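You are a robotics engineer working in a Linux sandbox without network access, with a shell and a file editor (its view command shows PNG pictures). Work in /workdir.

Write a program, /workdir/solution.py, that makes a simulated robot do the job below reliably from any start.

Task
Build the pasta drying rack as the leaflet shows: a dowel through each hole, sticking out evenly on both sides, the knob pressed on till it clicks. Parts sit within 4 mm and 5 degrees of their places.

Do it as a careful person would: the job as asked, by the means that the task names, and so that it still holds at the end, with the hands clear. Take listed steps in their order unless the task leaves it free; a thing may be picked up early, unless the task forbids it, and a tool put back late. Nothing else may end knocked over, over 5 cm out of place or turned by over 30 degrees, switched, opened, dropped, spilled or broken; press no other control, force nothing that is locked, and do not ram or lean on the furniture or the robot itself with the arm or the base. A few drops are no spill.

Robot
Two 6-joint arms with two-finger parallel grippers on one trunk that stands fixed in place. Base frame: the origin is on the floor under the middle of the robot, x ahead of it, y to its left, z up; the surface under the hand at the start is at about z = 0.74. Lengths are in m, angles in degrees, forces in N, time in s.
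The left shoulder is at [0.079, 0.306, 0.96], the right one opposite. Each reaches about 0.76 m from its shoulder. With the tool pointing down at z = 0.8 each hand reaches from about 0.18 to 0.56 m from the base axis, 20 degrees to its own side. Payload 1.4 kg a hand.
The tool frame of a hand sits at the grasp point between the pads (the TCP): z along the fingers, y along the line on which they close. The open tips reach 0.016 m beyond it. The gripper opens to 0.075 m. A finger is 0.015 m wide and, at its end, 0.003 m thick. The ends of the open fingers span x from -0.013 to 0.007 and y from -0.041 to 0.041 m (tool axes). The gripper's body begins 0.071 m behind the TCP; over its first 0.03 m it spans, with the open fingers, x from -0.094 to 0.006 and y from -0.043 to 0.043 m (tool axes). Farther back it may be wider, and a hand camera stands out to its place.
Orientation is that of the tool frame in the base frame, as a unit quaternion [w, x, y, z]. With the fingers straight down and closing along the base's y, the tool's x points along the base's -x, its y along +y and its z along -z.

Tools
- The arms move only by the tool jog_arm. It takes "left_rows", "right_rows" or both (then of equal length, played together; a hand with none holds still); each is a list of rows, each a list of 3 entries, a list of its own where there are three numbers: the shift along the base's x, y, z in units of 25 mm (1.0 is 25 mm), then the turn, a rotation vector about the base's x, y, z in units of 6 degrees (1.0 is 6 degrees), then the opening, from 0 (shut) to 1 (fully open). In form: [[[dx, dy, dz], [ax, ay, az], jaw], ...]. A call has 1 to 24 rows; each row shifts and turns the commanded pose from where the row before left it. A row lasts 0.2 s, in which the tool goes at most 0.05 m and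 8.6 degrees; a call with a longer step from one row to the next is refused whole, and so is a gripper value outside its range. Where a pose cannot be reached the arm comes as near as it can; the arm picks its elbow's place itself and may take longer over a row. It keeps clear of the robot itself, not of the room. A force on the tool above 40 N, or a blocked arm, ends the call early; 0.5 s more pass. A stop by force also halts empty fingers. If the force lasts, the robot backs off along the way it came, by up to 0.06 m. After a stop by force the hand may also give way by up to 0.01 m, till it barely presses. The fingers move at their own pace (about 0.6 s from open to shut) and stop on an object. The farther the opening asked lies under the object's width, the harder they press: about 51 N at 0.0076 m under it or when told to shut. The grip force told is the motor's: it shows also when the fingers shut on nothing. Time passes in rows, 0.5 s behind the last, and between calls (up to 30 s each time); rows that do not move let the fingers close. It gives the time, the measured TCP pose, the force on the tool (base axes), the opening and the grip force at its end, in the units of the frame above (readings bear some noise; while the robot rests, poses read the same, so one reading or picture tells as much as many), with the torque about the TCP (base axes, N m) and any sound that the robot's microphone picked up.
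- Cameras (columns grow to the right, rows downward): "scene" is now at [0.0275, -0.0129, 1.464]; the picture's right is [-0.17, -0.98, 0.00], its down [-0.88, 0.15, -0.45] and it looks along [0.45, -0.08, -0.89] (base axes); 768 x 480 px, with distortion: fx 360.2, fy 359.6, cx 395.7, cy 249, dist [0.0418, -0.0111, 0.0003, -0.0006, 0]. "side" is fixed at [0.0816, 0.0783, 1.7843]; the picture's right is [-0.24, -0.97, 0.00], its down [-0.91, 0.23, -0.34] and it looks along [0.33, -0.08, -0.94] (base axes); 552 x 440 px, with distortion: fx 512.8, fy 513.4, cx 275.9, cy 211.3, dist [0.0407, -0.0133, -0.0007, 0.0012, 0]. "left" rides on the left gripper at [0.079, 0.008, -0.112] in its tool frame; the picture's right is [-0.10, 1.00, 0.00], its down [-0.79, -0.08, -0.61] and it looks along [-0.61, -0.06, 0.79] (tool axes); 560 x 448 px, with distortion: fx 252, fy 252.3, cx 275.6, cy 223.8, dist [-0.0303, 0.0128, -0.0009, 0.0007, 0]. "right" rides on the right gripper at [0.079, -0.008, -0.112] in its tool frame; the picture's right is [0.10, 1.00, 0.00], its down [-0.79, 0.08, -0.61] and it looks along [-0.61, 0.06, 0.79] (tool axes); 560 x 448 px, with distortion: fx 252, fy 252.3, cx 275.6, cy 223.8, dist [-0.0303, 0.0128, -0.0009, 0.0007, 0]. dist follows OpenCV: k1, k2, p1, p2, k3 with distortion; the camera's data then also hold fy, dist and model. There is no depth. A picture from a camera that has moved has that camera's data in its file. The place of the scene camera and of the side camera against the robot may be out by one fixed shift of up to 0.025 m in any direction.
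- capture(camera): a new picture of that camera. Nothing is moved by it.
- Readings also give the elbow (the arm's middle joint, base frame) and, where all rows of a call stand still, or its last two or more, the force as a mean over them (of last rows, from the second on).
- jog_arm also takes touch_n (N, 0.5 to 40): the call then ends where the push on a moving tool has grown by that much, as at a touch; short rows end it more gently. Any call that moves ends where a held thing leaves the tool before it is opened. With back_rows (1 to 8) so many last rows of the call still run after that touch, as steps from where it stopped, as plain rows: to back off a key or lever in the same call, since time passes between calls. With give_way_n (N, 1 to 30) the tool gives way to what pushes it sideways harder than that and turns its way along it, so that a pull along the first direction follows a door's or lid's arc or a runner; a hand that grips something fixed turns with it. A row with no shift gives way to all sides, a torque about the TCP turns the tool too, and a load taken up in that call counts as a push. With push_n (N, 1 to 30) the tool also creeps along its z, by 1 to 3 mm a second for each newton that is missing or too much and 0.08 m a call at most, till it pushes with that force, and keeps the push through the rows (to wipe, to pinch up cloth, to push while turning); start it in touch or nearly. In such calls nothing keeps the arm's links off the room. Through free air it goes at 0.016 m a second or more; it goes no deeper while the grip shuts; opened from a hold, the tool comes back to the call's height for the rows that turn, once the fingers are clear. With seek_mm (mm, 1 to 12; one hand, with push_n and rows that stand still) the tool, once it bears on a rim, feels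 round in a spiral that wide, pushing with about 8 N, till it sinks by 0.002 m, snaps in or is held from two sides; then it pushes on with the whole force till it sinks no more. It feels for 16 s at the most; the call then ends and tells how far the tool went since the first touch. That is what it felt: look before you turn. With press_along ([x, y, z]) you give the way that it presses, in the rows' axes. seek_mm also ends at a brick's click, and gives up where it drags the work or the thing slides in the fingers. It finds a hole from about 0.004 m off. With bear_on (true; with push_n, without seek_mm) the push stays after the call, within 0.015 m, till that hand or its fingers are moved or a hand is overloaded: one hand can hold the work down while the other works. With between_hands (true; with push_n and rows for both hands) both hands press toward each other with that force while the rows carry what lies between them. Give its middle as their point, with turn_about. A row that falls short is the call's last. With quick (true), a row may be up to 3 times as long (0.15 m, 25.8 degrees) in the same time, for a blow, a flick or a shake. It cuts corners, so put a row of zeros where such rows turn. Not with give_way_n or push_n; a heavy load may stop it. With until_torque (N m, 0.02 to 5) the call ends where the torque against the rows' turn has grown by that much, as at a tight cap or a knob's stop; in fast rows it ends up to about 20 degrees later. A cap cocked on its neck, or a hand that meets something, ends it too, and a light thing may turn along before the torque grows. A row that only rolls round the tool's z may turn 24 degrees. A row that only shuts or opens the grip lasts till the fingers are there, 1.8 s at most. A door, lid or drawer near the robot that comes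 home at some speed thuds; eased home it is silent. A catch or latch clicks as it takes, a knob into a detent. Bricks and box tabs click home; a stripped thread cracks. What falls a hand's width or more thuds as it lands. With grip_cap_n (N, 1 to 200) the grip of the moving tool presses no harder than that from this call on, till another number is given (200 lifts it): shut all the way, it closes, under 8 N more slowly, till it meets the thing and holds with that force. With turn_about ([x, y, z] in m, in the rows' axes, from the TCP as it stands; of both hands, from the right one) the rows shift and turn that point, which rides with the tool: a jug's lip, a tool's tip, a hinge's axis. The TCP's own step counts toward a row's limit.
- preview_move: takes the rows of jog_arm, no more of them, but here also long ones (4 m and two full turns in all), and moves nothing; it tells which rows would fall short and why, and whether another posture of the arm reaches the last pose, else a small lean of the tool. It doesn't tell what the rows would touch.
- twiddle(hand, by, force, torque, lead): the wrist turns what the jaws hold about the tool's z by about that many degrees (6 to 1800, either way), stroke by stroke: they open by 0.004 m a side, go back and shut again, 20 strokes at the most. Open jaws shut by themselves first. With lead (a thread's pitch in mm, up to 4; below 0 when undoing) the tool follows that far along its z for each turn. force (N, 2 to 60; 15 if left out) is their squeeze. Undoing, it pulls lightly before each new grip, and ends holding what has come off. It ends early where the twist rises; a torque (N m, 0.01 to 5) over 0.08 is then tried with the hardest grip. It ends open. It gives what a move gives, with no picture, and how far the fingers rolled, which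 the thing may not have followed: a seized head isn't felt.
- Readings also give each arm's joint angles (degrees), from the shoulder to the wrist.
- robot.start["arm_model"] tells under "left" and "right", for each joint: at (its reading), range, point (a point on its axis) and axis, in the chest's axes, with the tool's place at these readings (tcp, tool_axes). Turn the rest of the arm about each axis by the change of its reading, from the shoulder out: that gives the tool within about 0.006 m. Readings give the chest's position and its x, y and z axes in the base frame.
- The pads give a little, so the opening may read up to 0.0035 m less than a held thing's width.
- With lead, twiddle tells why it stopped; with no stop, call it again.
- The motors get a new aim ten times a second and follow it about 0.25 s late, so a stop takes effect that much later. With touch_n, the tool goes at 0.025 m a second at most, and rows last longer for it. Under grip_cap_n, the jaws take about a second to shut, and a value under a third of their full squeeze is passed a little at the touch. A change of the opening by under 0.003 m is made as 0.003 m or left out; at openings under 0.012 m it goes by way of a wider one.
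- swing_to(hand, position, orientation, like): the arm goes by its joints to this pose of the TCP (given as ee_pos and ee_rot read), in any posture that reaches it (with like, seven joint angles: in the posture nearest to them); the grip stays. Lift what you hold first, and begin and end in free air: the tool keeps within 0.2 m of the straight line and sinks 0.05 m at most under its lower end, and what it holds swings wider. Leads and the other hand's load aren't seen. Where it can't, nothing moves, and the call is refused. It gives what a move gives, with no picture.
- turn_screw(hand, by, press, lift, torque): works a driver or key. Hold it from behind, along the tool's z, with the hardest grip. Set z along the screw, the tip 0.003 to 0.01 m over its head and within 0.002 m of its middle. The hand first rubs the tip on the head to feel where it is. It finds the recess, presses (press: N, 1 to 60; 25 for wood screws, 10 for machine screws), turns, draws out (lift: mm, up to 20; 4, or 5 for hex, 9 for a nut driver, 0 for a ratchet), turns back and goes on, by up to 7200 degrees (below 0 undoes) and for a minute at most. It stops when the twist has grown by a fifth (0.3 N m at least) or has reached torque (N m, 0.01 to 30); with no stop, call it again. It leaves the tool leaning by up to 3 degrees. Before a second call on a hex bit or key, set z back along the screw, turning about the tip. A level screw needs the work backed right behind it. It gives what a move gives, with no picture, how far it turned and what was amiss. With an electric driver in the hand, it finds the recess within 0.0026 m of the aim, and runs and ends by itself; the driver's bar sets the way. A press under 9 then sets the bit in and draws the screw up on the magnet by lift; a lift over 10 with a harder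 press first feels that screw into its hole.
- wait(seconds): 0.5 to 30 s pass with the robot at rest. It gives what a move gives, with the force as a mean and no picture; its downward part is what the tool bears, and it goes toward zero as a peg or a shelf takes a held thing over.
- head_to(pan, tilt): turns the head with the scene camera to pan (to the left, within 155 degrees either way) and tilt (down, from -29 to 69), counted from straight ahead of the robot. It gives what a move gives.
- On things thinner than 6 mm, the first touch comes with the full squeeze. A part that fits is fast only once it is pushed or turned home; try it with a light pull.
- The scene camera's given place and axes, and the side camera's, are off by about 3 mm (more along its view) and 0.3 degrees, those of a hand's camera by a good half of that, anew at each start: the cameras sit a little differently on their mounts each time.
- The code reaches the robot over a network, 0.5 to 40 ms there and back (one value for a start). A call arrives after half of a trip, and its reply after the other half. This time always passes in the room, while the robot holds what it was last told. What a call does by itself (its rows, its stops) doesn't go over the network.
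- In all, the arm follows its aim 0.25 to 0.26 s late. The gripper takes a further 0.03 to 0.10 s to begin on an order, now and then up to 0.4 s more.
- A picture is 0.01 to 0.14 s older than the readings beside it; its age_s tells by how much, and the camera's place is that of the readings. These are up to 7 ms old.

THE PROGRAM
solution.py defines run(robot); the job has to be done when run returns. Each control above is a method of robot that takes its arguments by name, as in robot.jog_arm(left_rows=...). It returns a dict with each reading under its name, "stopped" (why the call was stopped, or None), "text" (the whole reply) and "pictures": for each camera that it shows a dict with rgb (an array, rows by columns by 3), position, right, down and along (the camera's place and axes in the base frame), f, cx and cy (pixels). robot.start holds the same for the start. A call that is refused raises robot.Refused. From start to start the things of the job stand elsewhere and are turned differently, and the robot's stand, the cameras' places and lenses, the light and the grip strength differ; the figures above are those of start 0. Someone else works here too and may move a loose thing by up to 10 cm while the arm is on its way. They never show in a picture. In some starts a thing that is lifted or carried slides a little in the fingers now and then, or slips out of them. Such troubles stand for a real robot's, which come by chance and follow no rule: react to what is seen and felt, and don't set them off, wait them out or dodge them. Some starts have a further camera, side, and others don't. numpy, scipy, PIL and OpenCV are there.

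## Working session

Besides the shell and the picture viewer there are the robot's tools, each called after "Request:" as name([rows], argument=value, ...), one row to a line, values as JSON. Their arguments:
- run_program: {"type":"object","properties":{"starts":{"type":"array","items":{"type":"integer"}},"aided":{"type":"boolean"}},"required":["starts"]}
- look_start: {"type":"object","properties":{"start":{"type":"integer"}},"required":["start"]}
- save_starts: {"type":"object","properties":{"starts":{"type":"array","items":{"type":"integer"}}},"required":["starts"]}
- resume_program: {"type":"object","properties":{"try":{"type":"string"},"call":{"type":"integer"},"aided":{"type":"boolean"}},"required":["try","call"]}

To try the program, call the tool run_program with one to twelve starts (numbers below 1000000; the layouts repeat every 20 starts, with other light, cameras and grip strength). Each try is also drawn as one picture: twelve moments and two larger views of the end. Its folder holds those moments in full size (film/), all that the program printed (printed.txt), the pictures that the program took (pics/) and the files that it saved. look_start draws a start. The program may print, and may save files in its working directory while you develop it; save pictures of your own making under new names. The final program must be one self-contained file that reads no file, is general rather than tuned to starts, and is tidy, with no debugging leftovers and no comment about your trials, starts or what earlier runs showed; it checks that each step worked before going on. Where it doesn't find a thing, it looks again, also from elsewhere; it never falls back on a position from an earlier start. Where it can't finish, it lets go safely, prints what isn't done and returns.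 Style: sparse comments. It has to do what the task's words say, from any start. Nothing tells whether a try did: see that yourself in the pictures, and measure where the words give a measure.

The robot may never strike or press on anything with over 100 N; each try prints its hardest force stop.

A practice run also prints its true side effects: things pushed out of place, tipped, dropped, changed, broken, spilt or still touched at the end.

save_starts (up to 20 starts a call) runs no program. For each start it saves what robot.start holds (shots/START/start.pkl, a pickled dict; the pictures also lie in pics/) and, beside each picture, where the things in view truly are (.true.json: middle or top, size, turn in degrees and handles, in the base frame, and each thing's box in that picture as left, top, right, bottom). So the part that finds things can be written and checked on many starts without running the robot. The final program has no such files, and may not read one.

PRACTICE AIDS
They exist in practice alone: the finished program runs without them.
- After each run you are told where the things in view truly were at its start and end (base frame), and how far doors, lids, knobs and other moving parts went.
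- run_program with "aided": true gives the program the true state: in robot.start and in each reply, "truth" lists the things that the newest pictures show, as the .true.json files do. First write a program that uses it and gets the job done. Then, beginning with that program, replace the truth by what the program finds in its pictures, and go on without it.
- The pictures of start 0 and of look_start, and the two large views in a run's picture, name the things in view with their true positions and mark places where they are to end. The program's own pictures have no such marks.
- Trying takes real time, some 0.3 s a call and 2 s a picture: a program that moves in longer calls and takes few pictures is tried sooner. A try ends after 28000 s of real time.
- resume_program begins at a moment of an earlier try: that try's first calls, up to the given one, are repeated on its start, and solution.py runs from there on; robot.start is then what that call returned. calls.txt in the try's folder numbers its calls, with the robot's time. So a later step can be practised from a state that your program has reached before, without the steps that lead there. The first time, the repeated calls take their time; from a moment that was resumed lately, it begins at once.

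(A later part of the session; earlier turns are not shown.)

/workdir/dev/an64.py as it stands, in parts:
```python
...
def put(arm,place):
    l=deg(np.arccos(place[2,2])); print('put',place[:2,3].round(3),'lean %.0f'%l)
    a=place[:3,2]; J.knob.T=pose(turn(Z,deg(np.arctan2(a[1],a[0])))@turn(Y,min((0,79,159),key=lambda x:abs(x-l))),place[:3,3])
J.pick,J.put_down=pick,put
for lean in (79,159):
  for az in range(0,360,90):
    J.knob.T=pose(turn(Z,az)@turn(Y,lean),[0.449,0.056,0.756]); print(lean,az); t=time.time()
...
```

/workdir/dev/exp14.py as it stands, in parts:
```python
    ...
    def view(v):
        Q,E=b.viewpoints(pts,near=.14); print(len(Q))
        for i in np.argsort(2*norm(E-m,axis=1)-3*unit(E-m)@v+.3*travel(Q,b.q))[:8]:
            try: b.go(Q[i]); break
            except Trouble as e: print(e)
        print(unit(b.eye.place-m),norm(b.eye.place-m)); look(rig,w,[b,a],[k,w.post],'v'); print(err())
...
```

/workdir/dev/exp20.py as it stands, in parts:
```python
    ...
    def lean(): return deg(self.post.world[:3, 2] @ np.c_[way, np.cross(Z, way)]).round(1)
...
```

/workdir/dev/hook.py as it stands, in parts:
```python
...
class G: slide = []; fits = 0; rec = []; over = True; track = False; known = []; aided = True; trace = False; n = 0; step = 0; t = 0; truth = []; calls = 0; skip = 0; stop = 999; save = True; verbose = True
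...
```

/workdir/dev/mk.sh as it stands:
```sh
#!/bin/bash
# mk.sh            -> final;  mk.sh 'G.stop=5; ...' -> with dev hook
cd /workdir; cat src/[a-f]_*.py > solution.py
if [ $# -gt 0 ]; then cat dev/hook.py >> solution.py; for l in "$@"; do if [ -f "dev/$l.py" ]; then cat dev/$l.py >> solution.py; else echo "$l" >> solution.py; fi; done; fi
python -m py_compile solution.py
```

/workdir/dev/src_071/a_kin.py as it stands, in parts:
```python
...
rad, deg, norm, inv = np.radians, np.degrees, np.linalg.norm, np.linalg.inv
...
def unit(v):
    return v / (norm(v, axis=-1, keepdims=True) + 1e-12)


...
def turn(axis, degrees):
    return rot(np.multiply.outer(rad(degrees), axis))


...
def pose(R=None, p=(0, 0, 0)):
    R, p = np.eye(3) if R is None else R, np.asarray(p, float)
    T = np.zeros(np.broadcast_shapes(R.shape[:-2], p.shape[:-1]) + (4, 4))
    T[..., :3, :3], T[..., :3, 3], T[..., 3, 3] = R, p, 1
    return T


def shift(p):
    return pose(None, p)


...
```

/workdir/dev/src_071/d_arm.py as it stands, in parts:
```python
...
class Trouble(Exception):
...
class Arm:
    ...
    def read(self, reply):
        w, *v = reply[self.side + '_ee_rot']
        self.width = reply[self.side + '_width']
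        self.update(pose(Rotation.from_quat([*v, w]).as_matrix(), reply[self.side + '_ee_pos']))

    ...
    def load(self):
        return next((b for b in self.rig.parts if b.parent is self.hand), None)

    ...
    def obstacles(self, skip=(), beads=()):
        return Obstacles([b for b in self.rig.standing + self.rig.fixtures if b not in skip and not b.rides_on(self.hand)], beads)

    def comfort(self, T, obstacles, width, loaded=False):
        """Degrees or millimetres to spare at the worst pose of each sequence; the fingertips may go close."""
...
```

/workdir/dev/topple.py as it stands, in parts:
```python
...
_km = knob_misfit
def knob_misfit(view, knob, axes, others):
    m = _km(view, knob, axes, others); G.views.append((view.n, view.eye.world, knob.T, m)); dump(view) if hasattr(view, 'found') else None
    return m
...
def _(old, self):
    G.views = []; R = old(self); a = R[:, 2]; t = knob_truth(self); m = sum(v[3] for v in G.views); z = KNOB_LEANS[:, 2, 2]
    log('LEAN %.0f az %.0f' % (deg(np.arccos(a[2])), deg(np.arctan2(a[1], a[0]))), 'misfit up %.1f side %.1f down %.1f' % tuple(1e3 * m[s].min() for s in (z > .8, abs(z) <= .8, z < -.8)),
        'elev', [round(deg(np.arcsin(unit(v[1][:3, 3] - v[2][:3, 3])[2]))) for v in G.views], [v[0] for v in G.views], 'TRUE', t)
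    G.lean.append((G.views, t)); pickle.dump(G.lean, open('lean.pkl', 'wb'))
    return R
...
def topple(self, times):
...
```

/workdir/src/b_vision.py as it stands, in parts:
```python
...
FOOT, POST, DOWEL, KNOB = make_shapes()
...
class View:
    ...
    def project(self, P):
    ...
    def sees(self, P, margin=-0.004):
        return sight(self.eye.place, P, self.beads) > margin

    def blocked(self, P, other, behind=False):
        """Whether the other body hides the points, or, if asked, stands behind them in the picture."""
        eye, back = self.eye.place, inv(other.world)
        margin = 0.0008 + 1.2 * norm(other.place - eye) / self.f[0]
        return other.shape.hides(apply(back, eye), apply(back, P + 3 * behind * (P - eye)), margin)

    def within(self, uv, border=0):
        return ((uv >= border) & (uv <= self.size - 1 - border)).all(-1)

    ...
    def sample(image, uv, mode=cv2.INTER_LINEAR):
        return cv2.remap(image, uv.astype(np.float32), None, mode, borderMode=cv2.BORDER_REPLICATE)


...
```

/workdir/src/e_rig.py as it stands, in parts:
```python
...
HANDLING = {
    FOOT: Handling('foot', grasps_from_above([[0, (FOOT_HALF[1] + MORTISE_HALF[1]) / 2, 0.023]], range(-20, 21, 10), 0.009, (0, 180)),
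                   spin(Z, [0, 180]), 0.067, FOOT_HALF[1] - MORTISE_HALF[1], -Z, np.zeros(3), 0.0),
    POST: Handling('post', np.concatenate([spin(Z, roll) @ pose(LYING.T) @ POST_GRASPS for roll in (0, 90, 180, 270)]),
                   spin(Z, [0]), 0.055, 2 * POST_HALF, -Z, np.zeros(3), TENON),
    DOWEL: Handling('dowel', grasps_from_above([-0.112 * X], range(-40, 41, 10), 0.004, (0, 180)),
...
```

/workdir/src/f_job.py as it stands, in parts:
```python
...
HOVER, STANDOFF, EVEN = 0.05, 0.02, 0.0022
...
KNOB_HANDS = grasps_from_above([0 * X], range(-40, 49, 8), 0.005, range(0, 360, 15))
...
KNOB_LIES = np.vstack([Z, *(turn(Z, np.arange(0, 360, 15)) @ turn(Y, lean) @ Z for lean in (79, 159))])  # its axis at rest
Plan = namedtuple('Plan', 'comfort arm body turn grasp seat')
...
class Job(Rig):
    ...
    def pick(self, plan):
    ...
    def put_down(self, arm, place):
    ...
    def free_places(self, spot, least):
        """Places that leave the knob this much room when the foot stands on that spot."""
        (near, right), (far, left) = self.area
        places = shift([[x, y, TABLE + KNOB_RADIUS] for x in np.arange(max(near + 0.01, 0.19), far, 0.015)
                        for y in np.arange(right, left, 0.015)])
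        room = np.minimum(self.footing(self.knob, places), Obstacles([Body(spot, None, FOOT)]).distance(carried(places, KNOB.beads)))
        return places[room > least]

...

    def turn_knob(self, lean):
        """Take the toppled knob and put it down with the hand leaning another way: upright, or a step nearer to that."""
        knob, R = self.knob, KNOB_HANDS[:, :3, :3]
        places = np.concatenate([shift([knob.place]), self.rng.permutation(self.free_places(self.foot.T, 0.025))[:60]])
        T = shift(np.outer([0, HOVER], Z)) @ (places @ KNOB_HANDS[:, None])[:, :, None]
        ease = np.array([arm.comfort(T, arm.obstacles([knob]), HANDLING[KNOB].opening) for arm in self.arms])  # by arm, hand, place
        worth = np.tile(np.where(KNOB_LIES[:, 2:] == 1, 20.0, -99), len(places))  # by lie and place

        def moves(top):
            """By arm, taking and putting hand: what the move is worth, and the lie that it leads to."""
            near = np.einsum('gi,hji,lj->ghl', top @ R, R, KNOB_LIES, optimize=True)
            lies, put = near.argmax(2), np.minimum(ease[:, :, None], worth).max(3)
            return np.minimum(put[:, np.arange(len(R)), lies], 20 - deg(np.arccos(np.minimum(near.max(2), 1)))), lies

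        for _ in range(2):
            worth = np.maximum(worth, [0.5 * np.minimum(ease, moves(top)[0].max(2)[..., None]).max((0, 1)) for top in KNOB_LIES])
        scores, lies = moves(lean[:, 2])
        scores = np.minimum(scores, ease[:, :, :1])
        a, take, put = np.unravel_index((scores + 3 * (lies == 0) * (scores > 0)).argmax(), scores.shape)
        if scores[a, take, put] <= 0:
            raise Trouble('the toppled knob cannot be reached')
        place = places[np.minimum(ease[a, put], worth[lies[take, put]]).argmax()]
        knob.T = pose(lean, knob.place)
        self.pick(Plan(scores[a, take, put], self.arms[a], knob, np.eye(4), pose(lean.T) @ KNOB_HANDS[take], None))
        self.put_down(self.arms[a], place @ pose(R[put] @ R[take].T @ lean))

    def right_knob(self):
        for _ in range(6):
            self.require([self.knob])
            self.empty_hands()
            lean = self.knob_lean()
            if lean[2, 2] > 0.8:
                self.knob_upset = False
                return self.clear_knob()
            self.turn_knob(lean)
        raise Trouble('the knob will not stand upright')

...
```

Request:
run_program(starts=[3], aided=true)

```text
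start 3: the program ran to its end; ended at 603 s after 461 calls; force stops 0; side effects: none; picture: runs/079_start3/film.png
truly, at the start (base frame, m): rack foot middle [0.301, -0.052, 0.755], turned 84.0 degrees; rack post middle [0.351, 0.07, 0.754], turned -90.0 degrees; long dowel middle [0.338, 0.28, 0.757], turned 5.0 degrees; long dowel middle [0.341, 0.24, 0.757], turned 5.0 degrees; long dowel middle [0.323, -0.192, 0.757], turned 10.0 degrees; long dowel middle [0.331, -0.231, 0.757], turned 10.0 degrees; long dowel middle [0.345, 0.2, 0.757], turned 5.0 degrees; long dowel middle [0.349, 0.162, 0.757], turned 5.0 degrees; long dowel middle [0.338, -0.27, 0.757], turned 10.0 degrees; long dowel middle [0.345, -0.309, 0.757], turned 10.0 degrees; red knob middle [0.459, -0.069, 0.756], turned -160.0 degrees; dowel rest middle [0.343, 0.221, 0.748], turned -85.0 degrees; dowel rest middle [0.334, -0.25, 0.748], turned -80.0 degrees; long peppermint stick middle [0.465, 0.346, 0.758], turned -90.0 degrees; leaflet middle [0.623, -0.073, 0.873], turned -89.0 degrees; short peppermint stick middle [0.32, 0.462, 0.769], turned -90.0 degrees
truly, at the end (base frame, m): rack foot middle [0.234, -0.049, 0.755], turned 84.0 degrees; rack post middle [0.351, 0.07, 0.754], turned -90.0 degrees; long dowel middle [0.338, 0.28, 0.757], turned 5.0 degrees; long dowel middle [0.341, 0.24, 0.757], turned 5.0 degrees; long dowel middle [0.323, -0.192, 0.757], turned 10.0 degrees; long dowel middle [0.331, -0.231, 0.757], turned 10.0 degrees; long dowel middle [0.345, 0.2, 0.757], turned 5.0 degrees; long dowel middle [0.349, 0.162, 0.757], turned 5.0 degrees; long dowel middle [0.338, -0.27, 0.757], turned 10.0 degrees; long dowel middle [0.345, -0.309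, 0.757], turned 10.0 degrees; red knob middle [0.447, -0.007, 0.756], turned 14.0 degrees; gingerbread man middle [0.245, 0.518, 0.778], turned -90.0 degrees; short peppermint stick middle [0.27, 0.462, 0.769], turned -90.0 degrees; fir tree cookie middle [0.295, 0.518, 0.779], turned -90.0 degrees; short peppermint stick middle [0.32, 0.462, 0.769], turned -90.0 degrees; surfboard cookie middle [0.345, 0.518, 0.783], turned -90.0 degrees
Trying again because the foot is not where it was.
```

```bash
cd /workdir && grep -v "checkpoint\|  find\|held width" runs/079_start3/log.txt | cut -c1-220
```

```text
   0.0 STEP 1 get_ready
   9.8 STEP 2 survey
   9.8 STEP 3 calibrate
  31.8    TRUTH new dowel rest [ 334. -250.  748.] -80.0 @ pic 1
  84.3 STEP 4 furnish
  92.3 STEP 5 right_knob
 108.5 LEAN 10 az -80 misfit up 65.2 side 86.6 down 100.9 elev [30, 35, 58] [11, 13, 15] TRUE ([0.459, -0.069, 0.756], 'yaw', -160.0, 'tilt', 0)
 108.5 RIGHTED ([0.459, -0.069, 0.756], 'yaw', -160.0, 'tilt', 0)
 108.5  pick k left grasp 7 comfort 7 [452.73 -74.74 756.27]
 137.0    put knob lean 87 hand tilt 16
 137.0  put k [430.    -9.68 756.  ]
 147.9    TRUTH moved red knob [459. -69. 756.] -160.0 -> [436.  -1. 756.] 125.0 @ pic 26
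 147.9  put off [ 0.3  0.8 -0.  -0.  -0.  -0.7]
 147.9 TOPPLED ([0.436, -0.001, 0.756], 'yaw', 125.0, 'tilt', 0)
 147.9 STEP 6 right_knob
 162.3 LEAN 10 az 150 misfit up 62.1 side 89.3 down 102.5 elev [32, 31, 80] [28, 30, 32] TRUE ([0.436, -0.001, 0.756], 'yaw', 125.0, 'tilt', 0)
 162.3 RIGHTED ([0.436, -0.001, 0.756], 'yaw', 125.0, 'tilt', 0)
 162.3  pick k left grasp 7 comfort 7 [429.8   -8.24 756.03]
 182.5    inhand 37 38 k [-4.3  0.2 -2.1  0.   0.1  0.6]
 182.5    put knob lean 86 hand tilt 0
 182.5  put k [429.8   -8.24 756.03]
 194.3    TRUTH moved red knob [436.  -1. 756.] 125.0 -> [434.   3. 756.] 21.0 @ pic 43
 194.3  put off [-1.1  5.1 -0.  -0.  -0.  -0.1]
 194.3 TOPPLED ([0.434, 0.003, 0.756], 'yaw', 21.0, 'tilt', 0)
 194.3 STEP 7 right_knob
 210.2 LEAN 20 az 90 misfit up 86.7 side 92.4 down 116.6 elev [34, 34, 36] [45, 47, 49] TRUE ([0.434, 0.003, 0.756], 'yaw', 21.0, 'tilt', 0)
 210.2 RIGHTED ([0.434, 0.003, 0.756], 'yaw', 21.0, 'tilt', 0)
 210.2  pick k right grasp 6 comfort 13 [428.67  -3.23 755.8 ]
 236.0    inhand 54 55 k [ 3.2 -0.9  1.6  0.1 -0.1  0.1]
 236.0    put knob lean 7 hand tilt 32
 236.0  put k [415.   -39.68 756.  ]
 242.3    inhand 58 59 k [-1.7  1.2 -3.6 -0.3 -0.5 -0.1]
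 248.8    TRUTH moved red knob [434.   3. 756.] 21.0 -> [422. -34. 756.] -155.0 @ pic 60
 248.8  put off [ 1.2 -1.  -0.   0.   0.  -0. ]
 248.8 TOPPLED ([0.422, -0.034, 0.756], 'yaw', -155.0, 'tilt', 79)
 248.8  pick k left grasp 6 comfort 10 [416.22 -40.69 756.  ]
 274.5    put knob lean 10 hand tilt 32
 274.5  put k [415.   -99.68 756.  ]
 288.8    TRUTH moved red knob [422. -34. 756.] -155.0 -> [422. -96. 756.] -54.0 @ pic 71
 288.8  put off [-1.6 -3.9  0.  -0.   0.   0.1]
 288.8 TOPPLED ([0.422, -0.096, 0.756], 'yaw', -54.0, 'tilt', 130)
 288.8 STEP 8 right_knob
 306.6 LEAN 130 az 90 misfit up 152.6 side 68.0 down 103.7 elev [32, 34, 87] [73, 75, 77] TRUE ([0.422, -0.096, 0.756], 'yaw', -54.0, 'tilt', 130)
 306.6  pick k left grasp 7 comfort 7 [ 414.51 -103.56  755.81]
 319.7    TRUTH moved rack foot [301. -52. 755.] 84.0 -> [234. -49. 755.] 84.0 @ pic 78
 319.7   see x4 78l 79s f 51/195 | moved [0. 0. 0. 0. 0. 0.] ASTRAY f
 319.7 TROUBLE the foot is not where it was @ ['right_knob:1978', 'turn_knob:1967', 'pick:1532', 'grasp:1507', 'mind_foot:1487', 'confirm:1481']
 350.5 LEAN 120 az 100 misfit up 124.9 side 80.3 down 85.9 elev [32, 31, 38] [82, 84, 86] TRUE ([0.422, -0.096, 0.756], 'yaw', -54.0, 'tilt', 130)
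 350.5  pick k left grasp 7 comfort 7 [ 415.81 -103.43  755.86]
 375.4    inhand 91 92 k [ 3.3 -1.4  0.7 -0.1 -0.2  0.5]
 375.4    put knob lean 88 hand tilt 7
 375.4  put k [415.    -9.68 756.  ]
 389.2    TRUTH moved red knob [422. -96. 756.] -54.0 -> [421.  -4. 756.] 174.0 @ pic 97
 389.2  put off [-0.6 -1.  -0.  -0.  -0.  -0.4]
 406.0 LEAN 100 az -90 misfit up 143.1 side 85.9 down 151.4 elev [46, 24, 28] [99, 101, 103] TRUE ([0.421, -0.004, 0.756], 'yaw', 174.0, 'tilt', 102)
 406.0  pick k left grasp 7 comfort 7 [413.97  -9.69 755.86]
 426.6    put knob lean 91 hand tilt 16
 426.6  put k [370.   -24.68 756.  ]
 437.2    TRUTH moved red knob [421.  -4. 756.] 174.0 -> [379. -21. 756.] -168.0 @ pic 114
 437.2  put off [ 2.1 -0.6 -0.   0.   0.  -0.2]
 453.7 LEAN 100 az -90 misfit up 163.5 side 84.9 down 153.5 elev [31, 32, 26] [116, 118, 120] TRUE ([0.379, -0.021, 0.756], 'yaw', -168.0, 'tilt', 102)
 453.7  pick k left grasp 7 comfort 7 [371.42 -25.98 755.64]
 470.9    put knob lean 91 hand tilt 16
 470.9  put k [370.   -24.68 756.  ]
 480.8  put off [-0.2 -0.6 -0.   0.   0.  -0. ]
 498.0 LEAN 100 az -80 misfit up 142.5 side 87.2 down 150.8 elev [41, 37, 30] [133, 135, 137] TRUE ([0.377, -0.022, 0.756], 'yaw', -153.0, 'tilt', 102)
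 498.0  pick k left grasp 7 comfort 7 [369.59 -25.8  755.68]
 515.2    put knob lean 91 hand tilt 32
 515.2  put k [445.   -24.68 756.  ]
 527.4    TRUTH moved red knob [379. -21. 756.] -168.0 -> [438.  -4. 755.] 99.0 @ pic 148
 527.4  put off [-11.9  10.2  -0.4   0.   -0.    0.4]
 542.4 LEAN 90 az -130 misfit up 105.5 side 70.5 down 129.6 elev [29, 40, 51] [150, 152, 154] TRUE ([0.438, -0.004, 0.755], 'yaw', 99.0, 'tilt', 102)
 542.4  pick k left grasp 6 comfort 9 [431.82 -11.04 755.5 ]
 562.6    put knob lean 11 hand tilt 32
 562.6  put k [445.    -9.68 756.  ]
 576.7    TRUTH moved red knob [438.  -4. 755.] 99.0 -> [447.  -7. 756.] 14.0 @ pic 165
 576.7  put off [-3.8 -3.7  0.   0.  -0.  -0. ]
 593.4 LEAN 20 az 100 misfit up 70.9 side 77.2 down 82.6 elev [39, 32, 56] [167, 169, 171] TRUE ([0.447, -0.007, 0.756], 'yaw', 14.0, 'tilt', 0)
 593.4    TRUE post [351.  70. 754.]  | est
 593.4 RIGHTED ([0.447, -0.007, 0.756], 'yaw', 14.0, 'tilt', 0)
 593.4 STEP 9 get_ready
 602.5    TRUE post [351.  70. 754.]  | est
```

```bash
cd /workdir && python - <<'E'
import re
s=open('src/f_job.py').read()
a=s.index('    def turn_knob(self, lean):'); b=s.index('    def right_knob(self):')
s=s[:a]+'''    def turn_knob(self, lean):
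        """Put the toppled knob down with the hand leaning another way: upright, or lying so that it can be stood up next."""
        knob, R = self.knob, KNOB_HANDS[:, :3, :3]
        places = np.concatenate([shift([knob.place]), self.rng.permutation(self.free_places(self.foot.T, 0.025))[:60]])
        T = shift(np.outer([0, HOVER], Z)) @ (places @ KNOB_HANDS[:, None])[:, :, None]
        ease = np.array([arm.comfort(T, arm.obstacles([knob]), HANDLING[KNOB].opening) for arm in self.arms])
        ease = np.where(ease > 1, np.minimum(ease, 10), -999)  # by arm, hand pose and place

        def outcomes(top):
            """Where the top points and how far it leans, by the hand's pose in taking and in putting down."""
            after = np.einsum('gi,hji->ghj', top @ R, R)
            return after, deg(np.arccos(np.clip(after[..., 2], -1, 1)))

        def prospect(top):
            held = np.minimum(ease.max(2)[:, None], 20 - outcomes(top)[1]).max(2)
            return np.clip(np.minimum(ease, held[..., None]).max((0, 1)), -10, 10)

        puts = ease[:, :, None] + [np.full(len(places), 40), *map(prospect, KNOB_LIES)]
        after, leans = outcomes(lean[:, 2])
        lies = (leans > 20) * (1 + (after @ KNOB_LIES.T).argmax(2))
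        scores = ease[:, :, :1] + puts.max(3)[:, np.arange(len(R)), lies] - 0.5 * abs(leans - 70 * (lies > 0))
        a, take, put = np.unravel_index(scores.argmax(), scores.shape)
        if scores.max() < -99:
            raise Trouble('the toppled knob cannot be reached')
        knob.T = pose(lean, knob.place)
        self.pick(Plan(ease[a, take, 0], self.arms[a], knob, np.eye(4), pose(lean.T) @ KNOB_HANDS[take], None))
        self.put_down(self.arms[a], places[puts[a, put, lies[take, put]].argmax()] @ pose(R[put] @ R[take].T @ lean))

'''+s[b:]
s=re.sub(r"KNOB_LIES = .*\n","KNOB_LIES = turn(Z, np.arange(0, 360, 15)) @ turn(Y, 79) @ Z  # where its top points when it lies on its side\n",s)
open('src/f_job.py','w').write(s)
s=open('dev/topple.py').read()
s=s.replace("m = _km(view, knob, axes, others); G.views.append((view.n, view.eye.world, knob.T, m));",
"""a, ray = np.arange(72) * np.pi / 36, unit(knob.place - view.eye.place); u = unit(np.cross(ray, X + Y))
    out = np.outer(np.cos(a), u) + np.outer(np.sin(a), np.cross(ray, u)); P = knob.place + np.multiply.outer(np.arange(0, 56) / 2000, out)
    free = view.sees(P[38], 0) & view.within(view.project(P[38]))
    for other in others:
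        if other is not knob: free &= ~view.blocked(P[38], other)
    uv = view.project(P); c = view.project(knob.place).round().astype(int); crop = view.rgb[max(c[1] - 50, 0):c[1] + 50, max(c[0] - 50, 0):c[0] + 50].copy()
    m = _km(view, knob, axes, others); G.views.append((view.n, view.eye.world, knob.T, m, dict(out=out, free=free, rgb=view.sample(view.rgb, uv), kinds=view.sample(view.kinds, uv), crop=crop)));""")
s=s.replace("for s in (z > .8, abs(z) <= .8, z < -.8)","for s in (z > .999, abs(z) <= .4, z < -.4)")
open('dev/topple.py','w').write(s)
s=open('dev/an64.py').read()
s=s.replace("(0,79,159)","(0,79,102,130,159)").replace("for lean in (79,159)","for lean in (79,102,130,159)").replace("range(0,360,90)","range(0,360,120)")
open('dev/an64.py','w').write(s)
E
dev/mk.sh && python dev/an64.py; python - <<'E'
import pickle,numpy as np
L=pickle.load(open('/workdir/runs/079_start3/lean.pkl','rb'))
for views,t in L:
    m=sum(v[3] for v in views).reshape(36,19).min(0)*1e3
    print(t[-1], m.round(0).astype(int))
E
```

```text
79 0
  pick left 10.0 put [0.23 0.09] lean 71
  pick left 9.3 put [0.2   0.225] lean 1
  t 3.518526792526245
79 120
  pick left 2.7 put [0.2   0.195] lean 1
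  t 1.6889963150024414
79 240
  pick left 8.1 put [0.35 0.09] lean 75
  pick left 10.0 put [0.2  0.21] lean 2
  t 3.526008367538452
102 0
  pick left 8.1 put [0.335 0.09 ] lean 70
  pick left 7.7 put [0.335 0.09 ] lean 1
  t 3.7085418701171875
102 120
  pick left 2.7 put [0.2   0.285] lean 14
  t 1.923173427581787
102 240
  pick left 1.0 put [0.35 0.09] lean 71
  pick left 10.0 put [0.2   0.285] lean 7
  t 3.584524393081665
130 0
  pick left 10.0 put [0.38  0.075] lean 85
  pick left 8.5 put [0.2  0.18] lean 3
  t 4.05002760887146
130 120
  pick left 4.2 put [0.38 0.09] lean 72
  pick left 10.0 put [0.38 0.09] lean 9
  t 4.067422151565552
130 240
  pick left 1.0 put [0.395 0.09 ] lean 99
  pick left 10.0 put [0.2   0.285] lean 14
  t 3.8870980739593506
159 0
  pick left 10.0 put [0.35 0.09] lean 102
  pick left 10.0 put [0.2   0.225] lean 17
  t 3.420405387878418
159 120
  pick left 3.7 put [0.365 0.09 ] lean 74
  pick left 10.0 put [0.365 0.09 ] lean 8
  t 3.4976699352264404
159 240
  pick left 3.7 put [0.38 0.09] lean 110
  pick left 10.0 put [0.38 0.09] lean 70
  pick left 10.0 put [0.2  0.15] lean 6
  t 4.812943935394287
0 [ 73  65  75  81  87  92  98 114 125 125 141 141 127 117 103 101 107 111
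 124]
0 [ 74  62  65  83  89 123 132 133 125 126 131 137 134 129 109 105 104 102
 108]
0 [110  95  87  91  92  97 113 109 101 113 128 127 118 109 111 117 136 144
 147]
130 [167 163 161 153 143 130 128 130 126 118  93  74  68  68  85 104 116 124
 130]
130 [148 145 140 125 121 128 129 131 125 103  88  84  80  85  90  86  89 101
 113]
102 [175 166 157 143 130 134 138 126 114  96  86  97 117 130 138 151 159 170
 177]
102 [185 180 173 164 149 140 132 135 106  86  85 102 114 121 132 153 169 179
 185]
102 [166 157 145 142 147 141 129 114 105  91  87  97 111 126 138 151 161 170
 178]
102 [148 133 120 106 101 103  92  80  74  70  92 114 121 119 126 130 143 149
 156]
0 [ 82  73  71  73  77  78  89  92  96 102  95  98  96  84  80  83  89  94
 109]
```

```bash
cd /workdir && dev/mk.sh 'G.verbose=False' topple 'G.rounds=[0,1,2,1,3]' && echo ok
```

```text
ok
```

Request:
run_program(starts=[5,8,14,21], aided=true)

```text
start 5: the program ran to its end; ended at 761 s after 682 calls; force stops 0; side effects: none; picture: runs/080_start5/film.png
truly, at the start (base frame, m): rack foot middle [0.368, -0.112, 0.755], turned -90.0 degrees; rack post middle [0.298, 0.03, 0.754], turned -91.0 degrees; long dowel middle [0.269, 0.208, 0.757], turned 5.0 degrees; long dowel middle [0.272, 0.168, 0.757], turned 5.0 degrees; long dowel middle [0.319, -0.316, 0.757], turned -1.0 degrees; long dowel middle [0.319, -0.356, 0.757], turned -1.0 degrees; long dowel middle [0.276, 0.128, 0.757], turned 5.0 degrees; long dowel middle [0.28, 0.089, 0.757], turned 5.0 degrees; long dowel middle [0.318, -0.396, 0.757], turned -1.0 degrees; long dowel middle [0.317, -0.435, 0.757], turned -1.0 degrees; red knob middle [0.269, -0.143, 0.756], turned 103.0 degrees; dowel rest middle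 [0.274, 0.148, 0.748], turned -85.0 degrees; dowel rest middle [0.318, -0.375, 0.748], turned -91.0 degrees; long peppermint stick middle [0.415, 0.296, 0.758], turned -90.0 degrees; leaflet middle [0.581, -0.101, 0.873], turned -87.0 degrees; short peppermint stick middle [0.27, 0.412, 0.769], turned -90.0 degrees
truly, at the end (base frame, m): rack foot middle [0.369, -0.112, 0.755], turned -90.0 degrees; rack post middle [0.298, 0.03, 0.754], turned -91.0 degrees; long dowel middle [0.269, 0.208, 0.757], turned 5.0 degrees; long dowel middle [0.272, 0.168, 0.757], turned 5.0 degrees; long dowel middle [0.313, -0.317, 0.757], turned 3.0 degrees; long dowel middle [0.315, -0.358, 0.757], turned 4.0 degrees; long dowel middle [0.276, 0.128, 0.757], turned 5.0 degrees; long dowel middle [0.28, 0.089, 0.757], turned 5.0 degrees; long dowel middle [0.317, -0.398, 0.757], turned 4.0 degrees; long dowel middle [0.319, -0.437, 0.757], turned 3.0 degrees; red knob middle [0.322, -0.258, 0.756], turned 84.0 degrees; gingerbread man middle [0.195, 0.468, 0.778], turned -90.0 degrees; fir tree cookie middle [0.245, 0.468, 0.779], turned -90.0 degrees; surfboard cookie middle [0.295, 0.468, 0.783], turned -90.0 degrees; short peppermint stick middle [0.22, 0.412, 0.769], turned -90.0 degrees; short peppermint stick middle [0.27, 0.412, 0.769], turned -90.0 degrees

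start 8: the program ran to its end; ended at 857 s after 716 calls; force stops 0; side effects: none; picture: runs/080_start8/film.png
truly, at the start (base frame, m): rack foot middle [0.44, -0.035, 0.755], turned -89.0 degrees; rack post middle [0.39, 0.114, 0.754], turned -88.0 degrees; long dowel middle [0.384, 0.305, 0.757], turned 6.0 degrees; long dowel middle [0.388, 0.265, 0.757], turned 6.0 degrees; long dowel middle [0.422, -0.185, 0.757], turned -2.0 degrees; long dowel middle [0.421, -0.225, 0.757], turned -2.0 degrees; long dowel middle [0.392, 0.225, 0.757], turned 6.0 degrees; long dowel middle [0.396, 0.187, 0.757], turned 6.0 degrees; long dowel middle [0.42, -0.265, 0.757], turned -2.0 degrees; long dowel middle [0.418, -0.304, 0.757], turned -2.0 degrees; red knob middle [0.336, -0.035, 0.756], turned 110.0 degrees; dowel rest middle [0.42, -0.244, 0.748], turned -92.0 degrees; dowel rest middle [0.39, 0.246, 0.748], turned -84.0 degrees; leaflet middle [0.679, -0.017, 0.873], turned -89.0 degrees; long peppermint stick middle [0.515, 0.396, 0.758], turned -90.0 degrees; short peppermint stick middle [0.32, 0.512, 0.769], turned -90.0 degrees
truly, at the end (base frame, m): rack foot middle [0.44, -0.035, 0.755], turned -89.0 degrees; rack post middle [0.391, 0.114, 0.754], turned -89.0 degrees; long dowel middle [0.384, 0.305, 0.757], turned 6.0 degrees; long dowel middle [0.388, 0.265, 0.757], turned 6.0 degrees; long dowel middle [0.422, -0.185, 0.757], turned -2.0 degrees; long dowel middle [0.421, -0.225, 0.757], turned -2.0 degrees; long dowel middle [0.392, 0.225, 0.757], turned 6.0 degrees; long dowel middle [0.396, 0.187, 0.757], turned 6.0 degrees; long dowel middle [0.42, -0.265, 0.757], turned -2.0 degrees; long dowel middle [0.418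, -0.304, 0.757], turned -2.0 degrees; red knob middle [0.322, -0.034, 0.756], turned -14.0 degrees; gingerbread man middle [0.295, 0.568, 0.778], turned -90.0 degrees; short peppermint stick middle [0.32, 0.512, 0.769], turned -90.0 degrees; fir tree cookie middle [0.345, 0.568, 0.779], turned -90.0 degrees; short peppermint stick middle [0.37, 0.512, 0.769], turned -90.0 degrees; cookie rack middle [0.345, 0.55, 0.747], turned -90.0 degrees

start 14: the program ran to its end; ended at 868 s after 757 calls; force stops 0; side effects: none; picture: runs/080_start14/film.png
truly, at the start (base frame, m): rack foot middle [0.375, -0.06, 0.755], turned 166.0 degrees; rack post middle [0.293, 0.068, 0.754], turned -90.0 degrees; long dowel middle [0.339, 0.275, 0.757], turned 0.0 degrees; long dowel middle [0.339, 0.235, 0.757], turned 0.0 degrees; long dowel middle [0.334, -0.262, 0.757], turned -9.0 degrees; long dowel middle [0.328, -0.302, 0.757], turned -9.0 degrees; long dowel middle [0.34, 0.195, 0.757], turned 0.0 degrees; long dowel middle [0.34, 0.156, 0.757], turned 0.0 degrees; long dowel middle [0.322, -0.342, 0.757], turned -9.0 degrees; long dowel middle [0.316, -0.38, 0.757], turned -9.0 degrees; red knob middle [0.233, 0.0, 0.756], turned -2.0 degrees; dowel rest middle [0.34, 0.216, 0.748], turned -90.0 degrees; dowel rest middle [0.325, -0.321, 0.748], turned -99.0 degrees; leaflet middle [0.594, -0.06, 0.873], turned -90.0 degrees; long peppermint stick middle [0.415, 0.346, 0.758], turned -90.0 degrees; short peppermint stick middle [0.27, 0.462, 0.769], turned -90.0 degrees
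truly, at the end (base frame, m): rack foot middle [0.375, -0.06, 0.755], turned 166.0 degrees; rack post middle [0.293, 0.068, 0.754], turned -90.0 degrees; long dowel middle [0.339, 0.275, 0.757], turned 0.0 degrees; long dowel middle [0.339, 0.235, 0.757], turned 0.0 degrees; long dowel middle [0.334, -0.262, 0.757], turned -9.0 degrees; long dowel middle [0.328, -0.302, 0.757], turned -9.0 degrees; long dowel middle [0.34, 0.195, 0.757], turned 0.0 degrees; long dowel middle [0.34, 0.156, 0.757], turned 0.0 degrees; long dowel middle [0.322, -0.342, 0.757], turned -9.0 degrees; long dowel middle [0.316, -0.38, 0.757], turned -9.0 degrees; red knob middle [0.378, -0.185, 0.756], turned 21.0 degrees; gingerbread man middle [0.195, 0.518, 0.778], turned -90.0 degrees; fir tree cookie middle [0.245, 0.518, 0.779], turned -90.0 degrees; short peppermint stick middle [0.22, 0.462, 0.769], turned -90.0 degrees; surfboard cookie middle [0.295, 0.518, 0.783], turned -90.0 degrees; short peppermint stick middle [0.27, 0.462, 0.769], turned -90.0 degrees
Trying again because the knob is not where it was.
Trying again because the knob is not where it was.
Trying again because the knob is not where it was.

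start 21: the program ran to its end; ended at 1085 s after 924 calls; force stops 0; side effects: none; picture: runs/080_start21/film.png
truly, at the start (base frame, m): rack foot middle [0.404, -0.09, 0.755], turned -105.0 degrees; rack post middle [0.339, 0.059, 0.754], turned -86.0 degrees; long dowel middle [0.333, 0.248, 0.757], turned 0.0 degrees; long dowel middle [0.333, 0.208, 0.757], turned 0.0 degrees; long dowel middle [0.353, -0.245, 0.757], turned -1.0 degrees; long dowel middle [0.352, -0.285, 0.757], turned -1.0 degrees; long dowel middle [0.333, 0.168, 0.757], turned 0.0 degrees; long dowel middle [0.333, 0.129, 0.757], turned 0.0 degrees; long dowel middle [0.351, -0.325, 0.757], turned -1.0 degrees; long dowel middle [0.351, -0.364, 0.757], turned -1.0 degrees; red knob middle [0.249, -0.128, 0.756], turned -98.0 degrees; dowel rest middle [0.352, -0.304, 0.748], turned -91.0 degrees; dowel rest middle [0.333, 0.188, 0.748], turned -90.0 degrees; leaflet middle [0.634, -0.038, 0.873], turned -92.0 degrees; long peppermint stick middle [0.465, 0.346, 0.758], turned -90.0 degrees
truly, at the end (base frame, m): rack foot middle [0.404, -0.09, 0.755], turned -105.0 degrees; rack post middle [0.339, 0.059, 0.754], turned -86.0 degrees; long dowel middle [0.333, 0.248, 0.757], turned 0.0 degrees; long dowel middle [0.333, 0.208, 0.757], turned 0.0 degrees; long dowel middle [0.353, -0.245, 0.757], turned -1.0 degrees; long dowel middle [0.352, -0.285, 0.757], turned -1.0 degrees; long dowel middle [0.333, 0.168, 0.757], turned 0.0 degrees; long dowel middle [0.333, 0.129, 0.757], turned 0.0 degrees; long dowel middle [0.351, -0.325, 0.757], turned -1.0 degrees; long dowel middle [0.351, -0.364, 0.757], turned -1.0 degrees; red knob middle [0.223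, -0.106, 0.756], turned -174.0 degrees; gingerbread man middle [0.245, 0.518, 0.778], turned -90.0 degrees; short peppermint stick middle [0.27, 0.462, 0.769], turned -90.0 degrees; fir tree cookie middle [0.295, 0.518, 0.779], turned -90.0 degrees; surfboard cookie middle [0.345, 0.518, 0.783], turned -90.0 degrees; short peppermint stick middle [0.32, 0.462, 0.769], turned -90.0 degrees
Trying again because the knob will not stand upright.
```

```bash
cd /workdir && for s in 5 8 14 21; do echo == $s; grep "LEAN\|RIGHTED\|FAILED\|TROUBLE\|put knob\|TOPPLED\|TRUTH moved [dlr][oa]\|force\|!!" runs/080_start$s/log.txt | sed 's/misfit //; s/, .yaw., [-0-9.]*, .tilt.,//; s/elev.*TRUE/T/' | cut -c1-130; done
```

```text
== 5
 114.0 LEAN 10 az 120 up 104.6 side 114.5 down 104.4 T ([0.269, -0.143, 0.756] 0)
 114.0 RIGHTED ([0.269, -0.143, 0.756] 0)
 131.5    put knob lean 15 hand tilt 47
 142.8 TOPPLED ([0.413, -0.266, 0.756] 159)
 159.8 LEAN 160 az 30 up 142.2 side 104.3 down 71.7 T ([0.413, -0.266, 0.756] 159)
 174.2    put knob lean 98 hand tilt 47
 204.9 LEAN 100 az 90 up 148.4 side 84.6 down 107.0 T ([0.23, -0.124, 0.756] 102)
 219.5    put knob lean 12 hand tilt 48
 248.3 LEAN 10 az 170 up 70.9 side 126.1 down 111.1 T ([0.442, -0.262, 0.756] 0)
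 248.3 RIGHTED ([0.442, -0.262, 0.756] 0)
 265.7    put knob lean 16 hand tilt 48
 276.8 TOPPLED ([0.421, -0.281, 0.756] 102)
 290.6    TRUTH moved long dowel [ 318. -396.  757.] -1.0 -> [ 317. -398.  757.] 4.0 @ pic 82
 290.6    TRUTH moved long dowel [ 317. -435.  757.] -1.0 -> [ 319. -437.  757.] 3.0 @ pic 82
 290.6    TRUTH moved dowel rest [ 318. -375.  748.] -91.0 -> [ 316. -377.  748.] -86.0 @ pic 82
 290.6    put knob lean 3 hand tilt 31
 302.9 TOPPLED ([0.244, -0.098, 0.756] 180)
 319.9 LEAN 180 az 30 up 134.0 side 126.5 down 79.9 T ([0.244, -0.098, 0.756] 180)
 333.4    put knob lean 100 hand tilt 32
 370.5 LEAN 100 az 80 up 154.8 side 87.0 down 99.9 T ([0.236, -0.152, 0.756] 102)
 385.5    put knob lean 16 hand tilt 47
 410.6 LEAN 10 az -90 up 91.3 side 117.1 down 104.6 T ([0.442, -0.257, 0.756] 0)
 410.6 RIGHTED ([0.442, -0.257, 0.756] 0)
 423.1    put knob lean 70 hand tilt 24
 462.1    put knob lean 15 hand tilt 48
 473.8 TOPPLED ([0.453, -0.249, 0.756] 102)
 490.7 LEAN 110 az 10 up 164.0 side 89.4 down 94.6 T ([0.453, -0.249, 0.756] 102)
 504.0    put knob lean 78 hand tilt 48
 531.1 LEAN 60 az 80 up 106.4 side 93.9 down 107.8 T ([0.236, -0.106, 0.756] 79)
 545.4    put knob lean 6 hand tilt 40
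 570.4 LEAN 120 az -170 up 164.2 side 84.6 down 78.5 T ([0.432, -0.248, 0.756] 130)
 585.5    put knob lean 72 hand tilt 24
 614.4 LEAN 70 az 100 up 133.6 side 58.7 down 114.2 T ([0.235, -0.182, 0.756] 79)
 628.7    put knob lean 10 hand tilt 49
 657.4 LEAN 10 az -40 up 66.1 side 96.5 down 102.0 T ([0.45, -0.263, 0.756] 0)
 657.4 RIGHTED ([0.45, -0.263, 0.756] 0)
 671.5    put knob lean 7 hand tilt 32
 684.7 TOPPLED ([0.243, -0.183, 0.756] 79)
 697.2    put knob lean 4 hand tilt 49
 709.2 TOPPLED ([0.449, -0.247, 0.756] 0)
 725.2    put knob lean 70 hand tilt 16
 736.3 TOPPLED ([0.322, -0.258, 0.756] 0)
 753.3 LEAN 10 az 40 up 75.6 side 85.5 down 77.8 T ([0.322, -0.258, 0.756] 0)
 753.3 RIGHTED ([0.322, -0.258, 0.756] 0)
== 8
 114.8 LEAN 10 az 10 up 89.9 side 125.3 down 96.1 T ([0.336, -0.035, 0.756] 0)
 114.8 RIGHTED ([0.336, -0.035, 0.756] 0)
 135.4    put knob lean 19 hand tilt 31
 145.8 TOPPLED ([0.335, -0.053, 0.756] 102)
 163.2 LEAN 100 az -170 up 150.2 side 62.2 down 108.9 T ([0.335, -0.053, 0.756] 102)
 185.9    put knob lean 13 hand tilt 40
 217.8 LEAN 20 az -80 up 93.5 side 113.5 down 88.7 T ([0.282, -0.126, 0.756] 0)
 217.8 RIGHTED ([0.282, -0.126, 0.756] 0)
 232.3    put knob lean 8 hand tilt 32
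 246.3 TOPPLED ([0.281, -0.052, 0.755] 79)
 264.9    put knob lean 19 hand tilt 48
 277.9 TOPPLED ([0.333, 0.048, 0.756] 130)
 296.7 LEAN 120 az 170 up 160.7 side 90.2 down 75.9 T ([0.333, 0.048, 0.756] 130)
 319.5    put knob lean 71 hand tilt 40
 344.7 LEAN 70 az -120 up 142.4 side 67.3 down 116.6 T ([0.277, -0.097, 0.755] 79)
 365.4    put knob lean 2 hand tilt 31
 397.5 LEAN 10 az 40 up 69.0 side 114.9 down 88.9 T ([0.255, -0.142, 0.756] 0)
 397.5 RIGHTED ([0.255, -0.142, 0.756] 0)
 411.5    put knob lean 8 hand tilt 49
 423.0 TOPPLED ([0.326, 0.031, 0.756] 79)
 439.5 LEAN 110 az -150 up 145.6 side 97.9 down 104.0 T ([0.326, 0.031, 0.756] 79)
 464.9    put knob lean 70 hand tilt 32
 496.3 LEAN 150 az -140 up 109.8 side 109.0 down 67.6 T ([0.309, 0.064, 0.756] 159)
 510.2    put knob lean 70 hand tilt 50
 536.6 LEAN 70 az -60 up 151.3 side 55.0 down 114.3 T ([0.268, -0.125, 0.756] 79)
 562.0    put knob lean 2 hand tilt 32
 591.8 LEAN 10 az 30 up 78.6 side 122.7 down 91.3 T ([0.258, -0.129, 0.756] 0)
 591.8 RIGHTED ([0.258, -0.129, 0.756] 0)
 604.8    put knob lean 8 hand tilt 32
 619.4 TOPPLED ([0.305, -0.032, 0.756] 79)
 636.5    put knob lean 10 hand tilt 32
 650.1 TOPPLED ([0.262, -0.061, 0.756] 102)
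 668.3    put knob lean 8 hand tilt 33
 683.2 TOPPLED ([0.266, -0.047, 0.756] 102)
 704.7 LEAN 130 az 30 up 143.3 side 86.5 down 78.8 T ([0.266, -0.047, 0.756] 102)
 727.7    put knob lean 72 hand tilt 48
 758.4 LEAN 160 az 130 up 162.7 side 122.1 down 71.5 T ([0.286, -0.1, 0.756] 159)
 774.2    put knob lean 80 hand tilt 32
 804.0 LEAN 70 az 40 up 140.2 side 58.5 down 117.0 T ([0.326, -0.033, 0.756] 79)
 821.3    put knob lean 8 hand tilt 32
 847.5 LEAN 10 az 110 up 53.6 side 119.5 down 88.4 T ([0.322, -0.034, 0.756] 0)
 847.5 RIGHTED ([0.322, -0.034, 0.756] 0)
== 14
 110.2 LEAN 0 az 0 up 53.4 side 120.3 down 92.4 T ([0.233, 0.0, 0.756] 0)
 110.2 RIGHTED ([0.233, 0.0, 0.756] 0)
 132.7    put knob lean 15 hand tilt 48
 144.2 TOPPLED ([0.241, -0.14, 0.756] 159)
 147.5 TROUBLE the knob is not where it was @ ['right_knob:1976', 'knob_lean:1940', 'confirm:1481']
 178.4 LEAN 150 az 0 up 149.4 side 136.4 down 78.4 T ([0.241, -0.14, 0.756] 159)
 194.6    put knob lean 74 hand tilt 52
 223.7 LEAN 50 az -40 up 126.4 side 81.6 down 101.6 T ([0.324, -0.191, 0.756] 79)
 243.0    put knob lean 4 hand tilt 24
 271.3 LEAN 160 az -130 up 157.7 side 112.1 down 65.4 T ([0.423, -0.245, 0.756] 158)
 290.3    put knob lean 90 hand tilt 32
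 298.9    !! ['the right forearm leant on something, up to 15 N']
 300.0    !! ['the right forearm leant on something, up to 4 N']
 322.2 LEAN 70 az 160 up 149.9 side 54.4 down 105.2 T ([0.349, -0.185, 0.756] 79)
 340.0    put knob lean 5 hand tilt 24
 372.6 TROUBLE the knob is not where it was @ ['right_knob:1976', 'knob_lean:1940', 'confirm:1481']
 393.1 LEAN 10 az 160 up 102.3 side 140.6 down 146.9 T ([0.45, -0.194, 0.756] 0)
 393.1 RIGHTED ([0.45, -0.194, 0.756] 0)
 407.6    put knob lean 19 hand tilt 48
 418.6 TOPPLED ([0.385, -0.197, 0.756] 159)
 435.7    put knob lean 8 hand tilt 32
 447.6 TOPPLED ([0.189, -0.175, 0.756] 130)
 463.7 LEAN 120 az -120 up 128.6 side 99.4 down 84.0 T ([0.189, -0.175, 0.756] 130)
 479.1    put knob lean 112 hand tilt 48
 506.8 LEAN 130 az -40 up 155.2 side 105.0 down 81.0 T ([0.407, -0.218, 0.756] 130)
 521.0    put knob lean 69 hand tilt 48
 550.5 LEAN 120 az -50 up 150.5 side 91.5 down 89.9 T ([0.347, -0.176, 0.755] 102)
 565.3    put knob lean 68 hand tilt 32
 590.4 TROUBLE the knob is not where it was @ ['right_knob:1976', 'knob_lean:1940', 'confirm:1481']
 612.4 LEAN 120 az -150 up 154.9 side 96.7 down 95.5 T ([0.323, -0.159, 0.756] 130)
 632.7    put knob lean 70 hand tilt 24
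 662.5 LEAN 80 az 150 up 141.4 side 64.2 down 93.9 T ([0.348, -0.211, 0.756] 79)
 680.5    put knob lean 0 hand tilt 32
 707.8 LEAN 10 az 120 up 37.1 side 123.8 down 67.3 T ([0.199, -0.178, 0.756] 0)
 707.8 RIGHTED ([0.199, -0.178, 0.756] 0)
 737.6    put knob lean 72 hand tilt 24
 748.2 TOPPLED ([0.36, -0.209, 0.756] 0)
 763.2 LEAN 20 az -110 up 102.8 side 100.4 down 118.2 T ([0.36, -0.209, 0.756] 0)
 763.2 RIGHTED ([0.36, -0.209, 0.756] 0)
 777.1    put knob lean 2 hand tilt 32
 789.7 TOPPLED ([0.199, -0.193, 0.755] 79)
 803.2    put knob lean 72 hand tilt 24
 814.7 TOPPLED ([0.363, -0.213, 0.756] 79)
 828.6    put knob lean 10 hand tilt 48
 841.2 TOPPLED ([0.378, -0.185, 0.756] 0)
 859.3 LEAN 20 az -10 up 75.4 side 87.9 down 72.6 T ([0.378, -0.185, 0.756] 0)
 859.3 RIGHTED ([0.378, -0.185, 0.756] 0)
== 21
 112.1 LEAN 10 az 10 up 88.4 side 118.3 down 94.7 T ([0.249, -0.128, 0.756] 0)
 112.1 RIGHTED ([0.249, -0.128, 0.756] 0)
 127.4    put knob lean 15 hand tilt 48
 138.2 TOPPLED ([0.295, -0.025, 0.756] 180)
 154.2 LEAN 180 az 0 up 158.6 side 129.0 down 68.9 T ([0.295, -0.025, 0.756] 180)
 168.1    put knob lean 100 hand tilt 32
 197.6 LEAN 100 az -110 up 155.1 side 59.5 down 95.1 T ([0.26, -0.107, 0.756] 102)
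 221.1    put knob lean 70 hand tilt 32
 250.2 LEAN 60 az -150 up 131.1 side 74.1 down 126.2 T ([0.276, -0.024, 0.756] 79)
 265.7    put knob lean 4 hand tilt 48
 291.5 LEAN 10 az 170 up 87.0 side 91.9 down 97.7 T ([0.252, -0.157, 0.756] 0)
 291.5 RIGHTED ([0.252, -0.157, 0.756] 0)
 315.0    put knob lean 7 hand tilt 32
 328.6 TOPPLED ([0.234, -0.107, 0.756] 79)
 343.0    put knob lean 70 hand tilt 32
 354.5 TOPPLED ([0.239, -0.123, 0.756] 79)
 374.7 LEAN 80 az -10 up 160.7 side 58.7 down 115.2 T ([0.239, -0.123, 0.756] 79)
 392.1    put knob lean 17 hand tilt 48
 420.9 LEAN 140 az 120 up 114.2 side 101.1 down 73.8 T ([0.298, -0.05, 0.756] 0)
 444.7    put knob lean 69 hand tilt 32
 474.3 LEAN 130 az -50 up 142.9 side 93.4 down 75.7 T ([0.266, -0.046, 0.756] 130)
 497.5    put knob lean 70 hand tilt 32
 528.2 LEAN 70 az -90 up 141.3 side 82.7 down 118.1 T ([0.256, -0.123, 0.756] 79)
 542.5    put knob lean 2 hand tilt 32
 575.2 LEAN 150 az 130 up 92.3 side 112.3 down 83.6 T ([0.227, -0.108, 0.756] 0)
 591.8    put knob lean 82 hand tilt 49
 620.3 LEAN 60 az -110 up 155.0 side 78.1 down 118.5 T ([0.287, -0.027, 0.756] 79)
 634.2    put knob lean 6 hand tilt 32
 646.2 TROUBLE the knob will not stand upright @ ['right_knob:1981']
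 672.6 LEAN 10 az 50 up 86.8 side 117.0 down 75.4 T ([0.222, -0.098, 0.756] 0)
 672.6 RIGHTED ([0.222, -0.098, 0.756] 0)
 695.8    put knob lean 71 hand tilt 32
 709.3 TOPPLED ([0.3, -0.006, 0.756] 0)
 727.2 LEAN 40 az 70 up 115.7 side 100.2 down 75.8 T ([0.3, -0.006, 0.756] 0)
 744.4    put knob lean 3 hand tilt 24
 770.0 LEAN 150 az 50 up 137.4 side 121.7 down 61.1 T ([0.263, -0.033, 0.756] 159)
 784.4    put knob lean 78 hand tilt 32
 810.6 LEAN 70 az 50 up 143.4 side 65.6 down 113.7 T ([0.295, -0.01, 0.756] 79)
 827.5    put knob lean 5 hand tilt 32
 858.1 LEAN 0 az 0 up 42.2 side 125.7 down 110.9 T ([0.214, -0.12, 0.756] 0)
 858.1 RIGHTED ([0.214, -0.12, 0.756] 0)
 879.2    put knob lean 71 hand tilt 24
 889.9 TOPPLED ([0.256, -0.144, 0.756] 0)
 913.6    put knob lean 14 hand tilt 32
 925.2 TOPPLED ([0.302, -0.053, 0.756] 102)
 950.2    put knob lean 18 hand tilt 32
 965.1 TOPPLED ([0.228, -0.085, 0.756] 158)
 985.6 LEAN 160 az -50 up 126.6 side 115.8 down 56.3 T ([0.228, -0.085, 0.756] 158)
1003.7    put knob lean 80 hand tilt 32
1033.1 LEAN 70 az -110 up 135.8 side 69.0 down 104.8 T ([0.246, -0.101, 0.756] 79)
1048.5    put knob lean 5 hand tilt 32
1078.3 LEAN 20 az 140 up 66.1 side 116.0 down 71.0 T ([0.223, -0.106, 0.756] 0)
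1078.3 RIGHTED ([0.223, -0.106, 0.756] 0)
```

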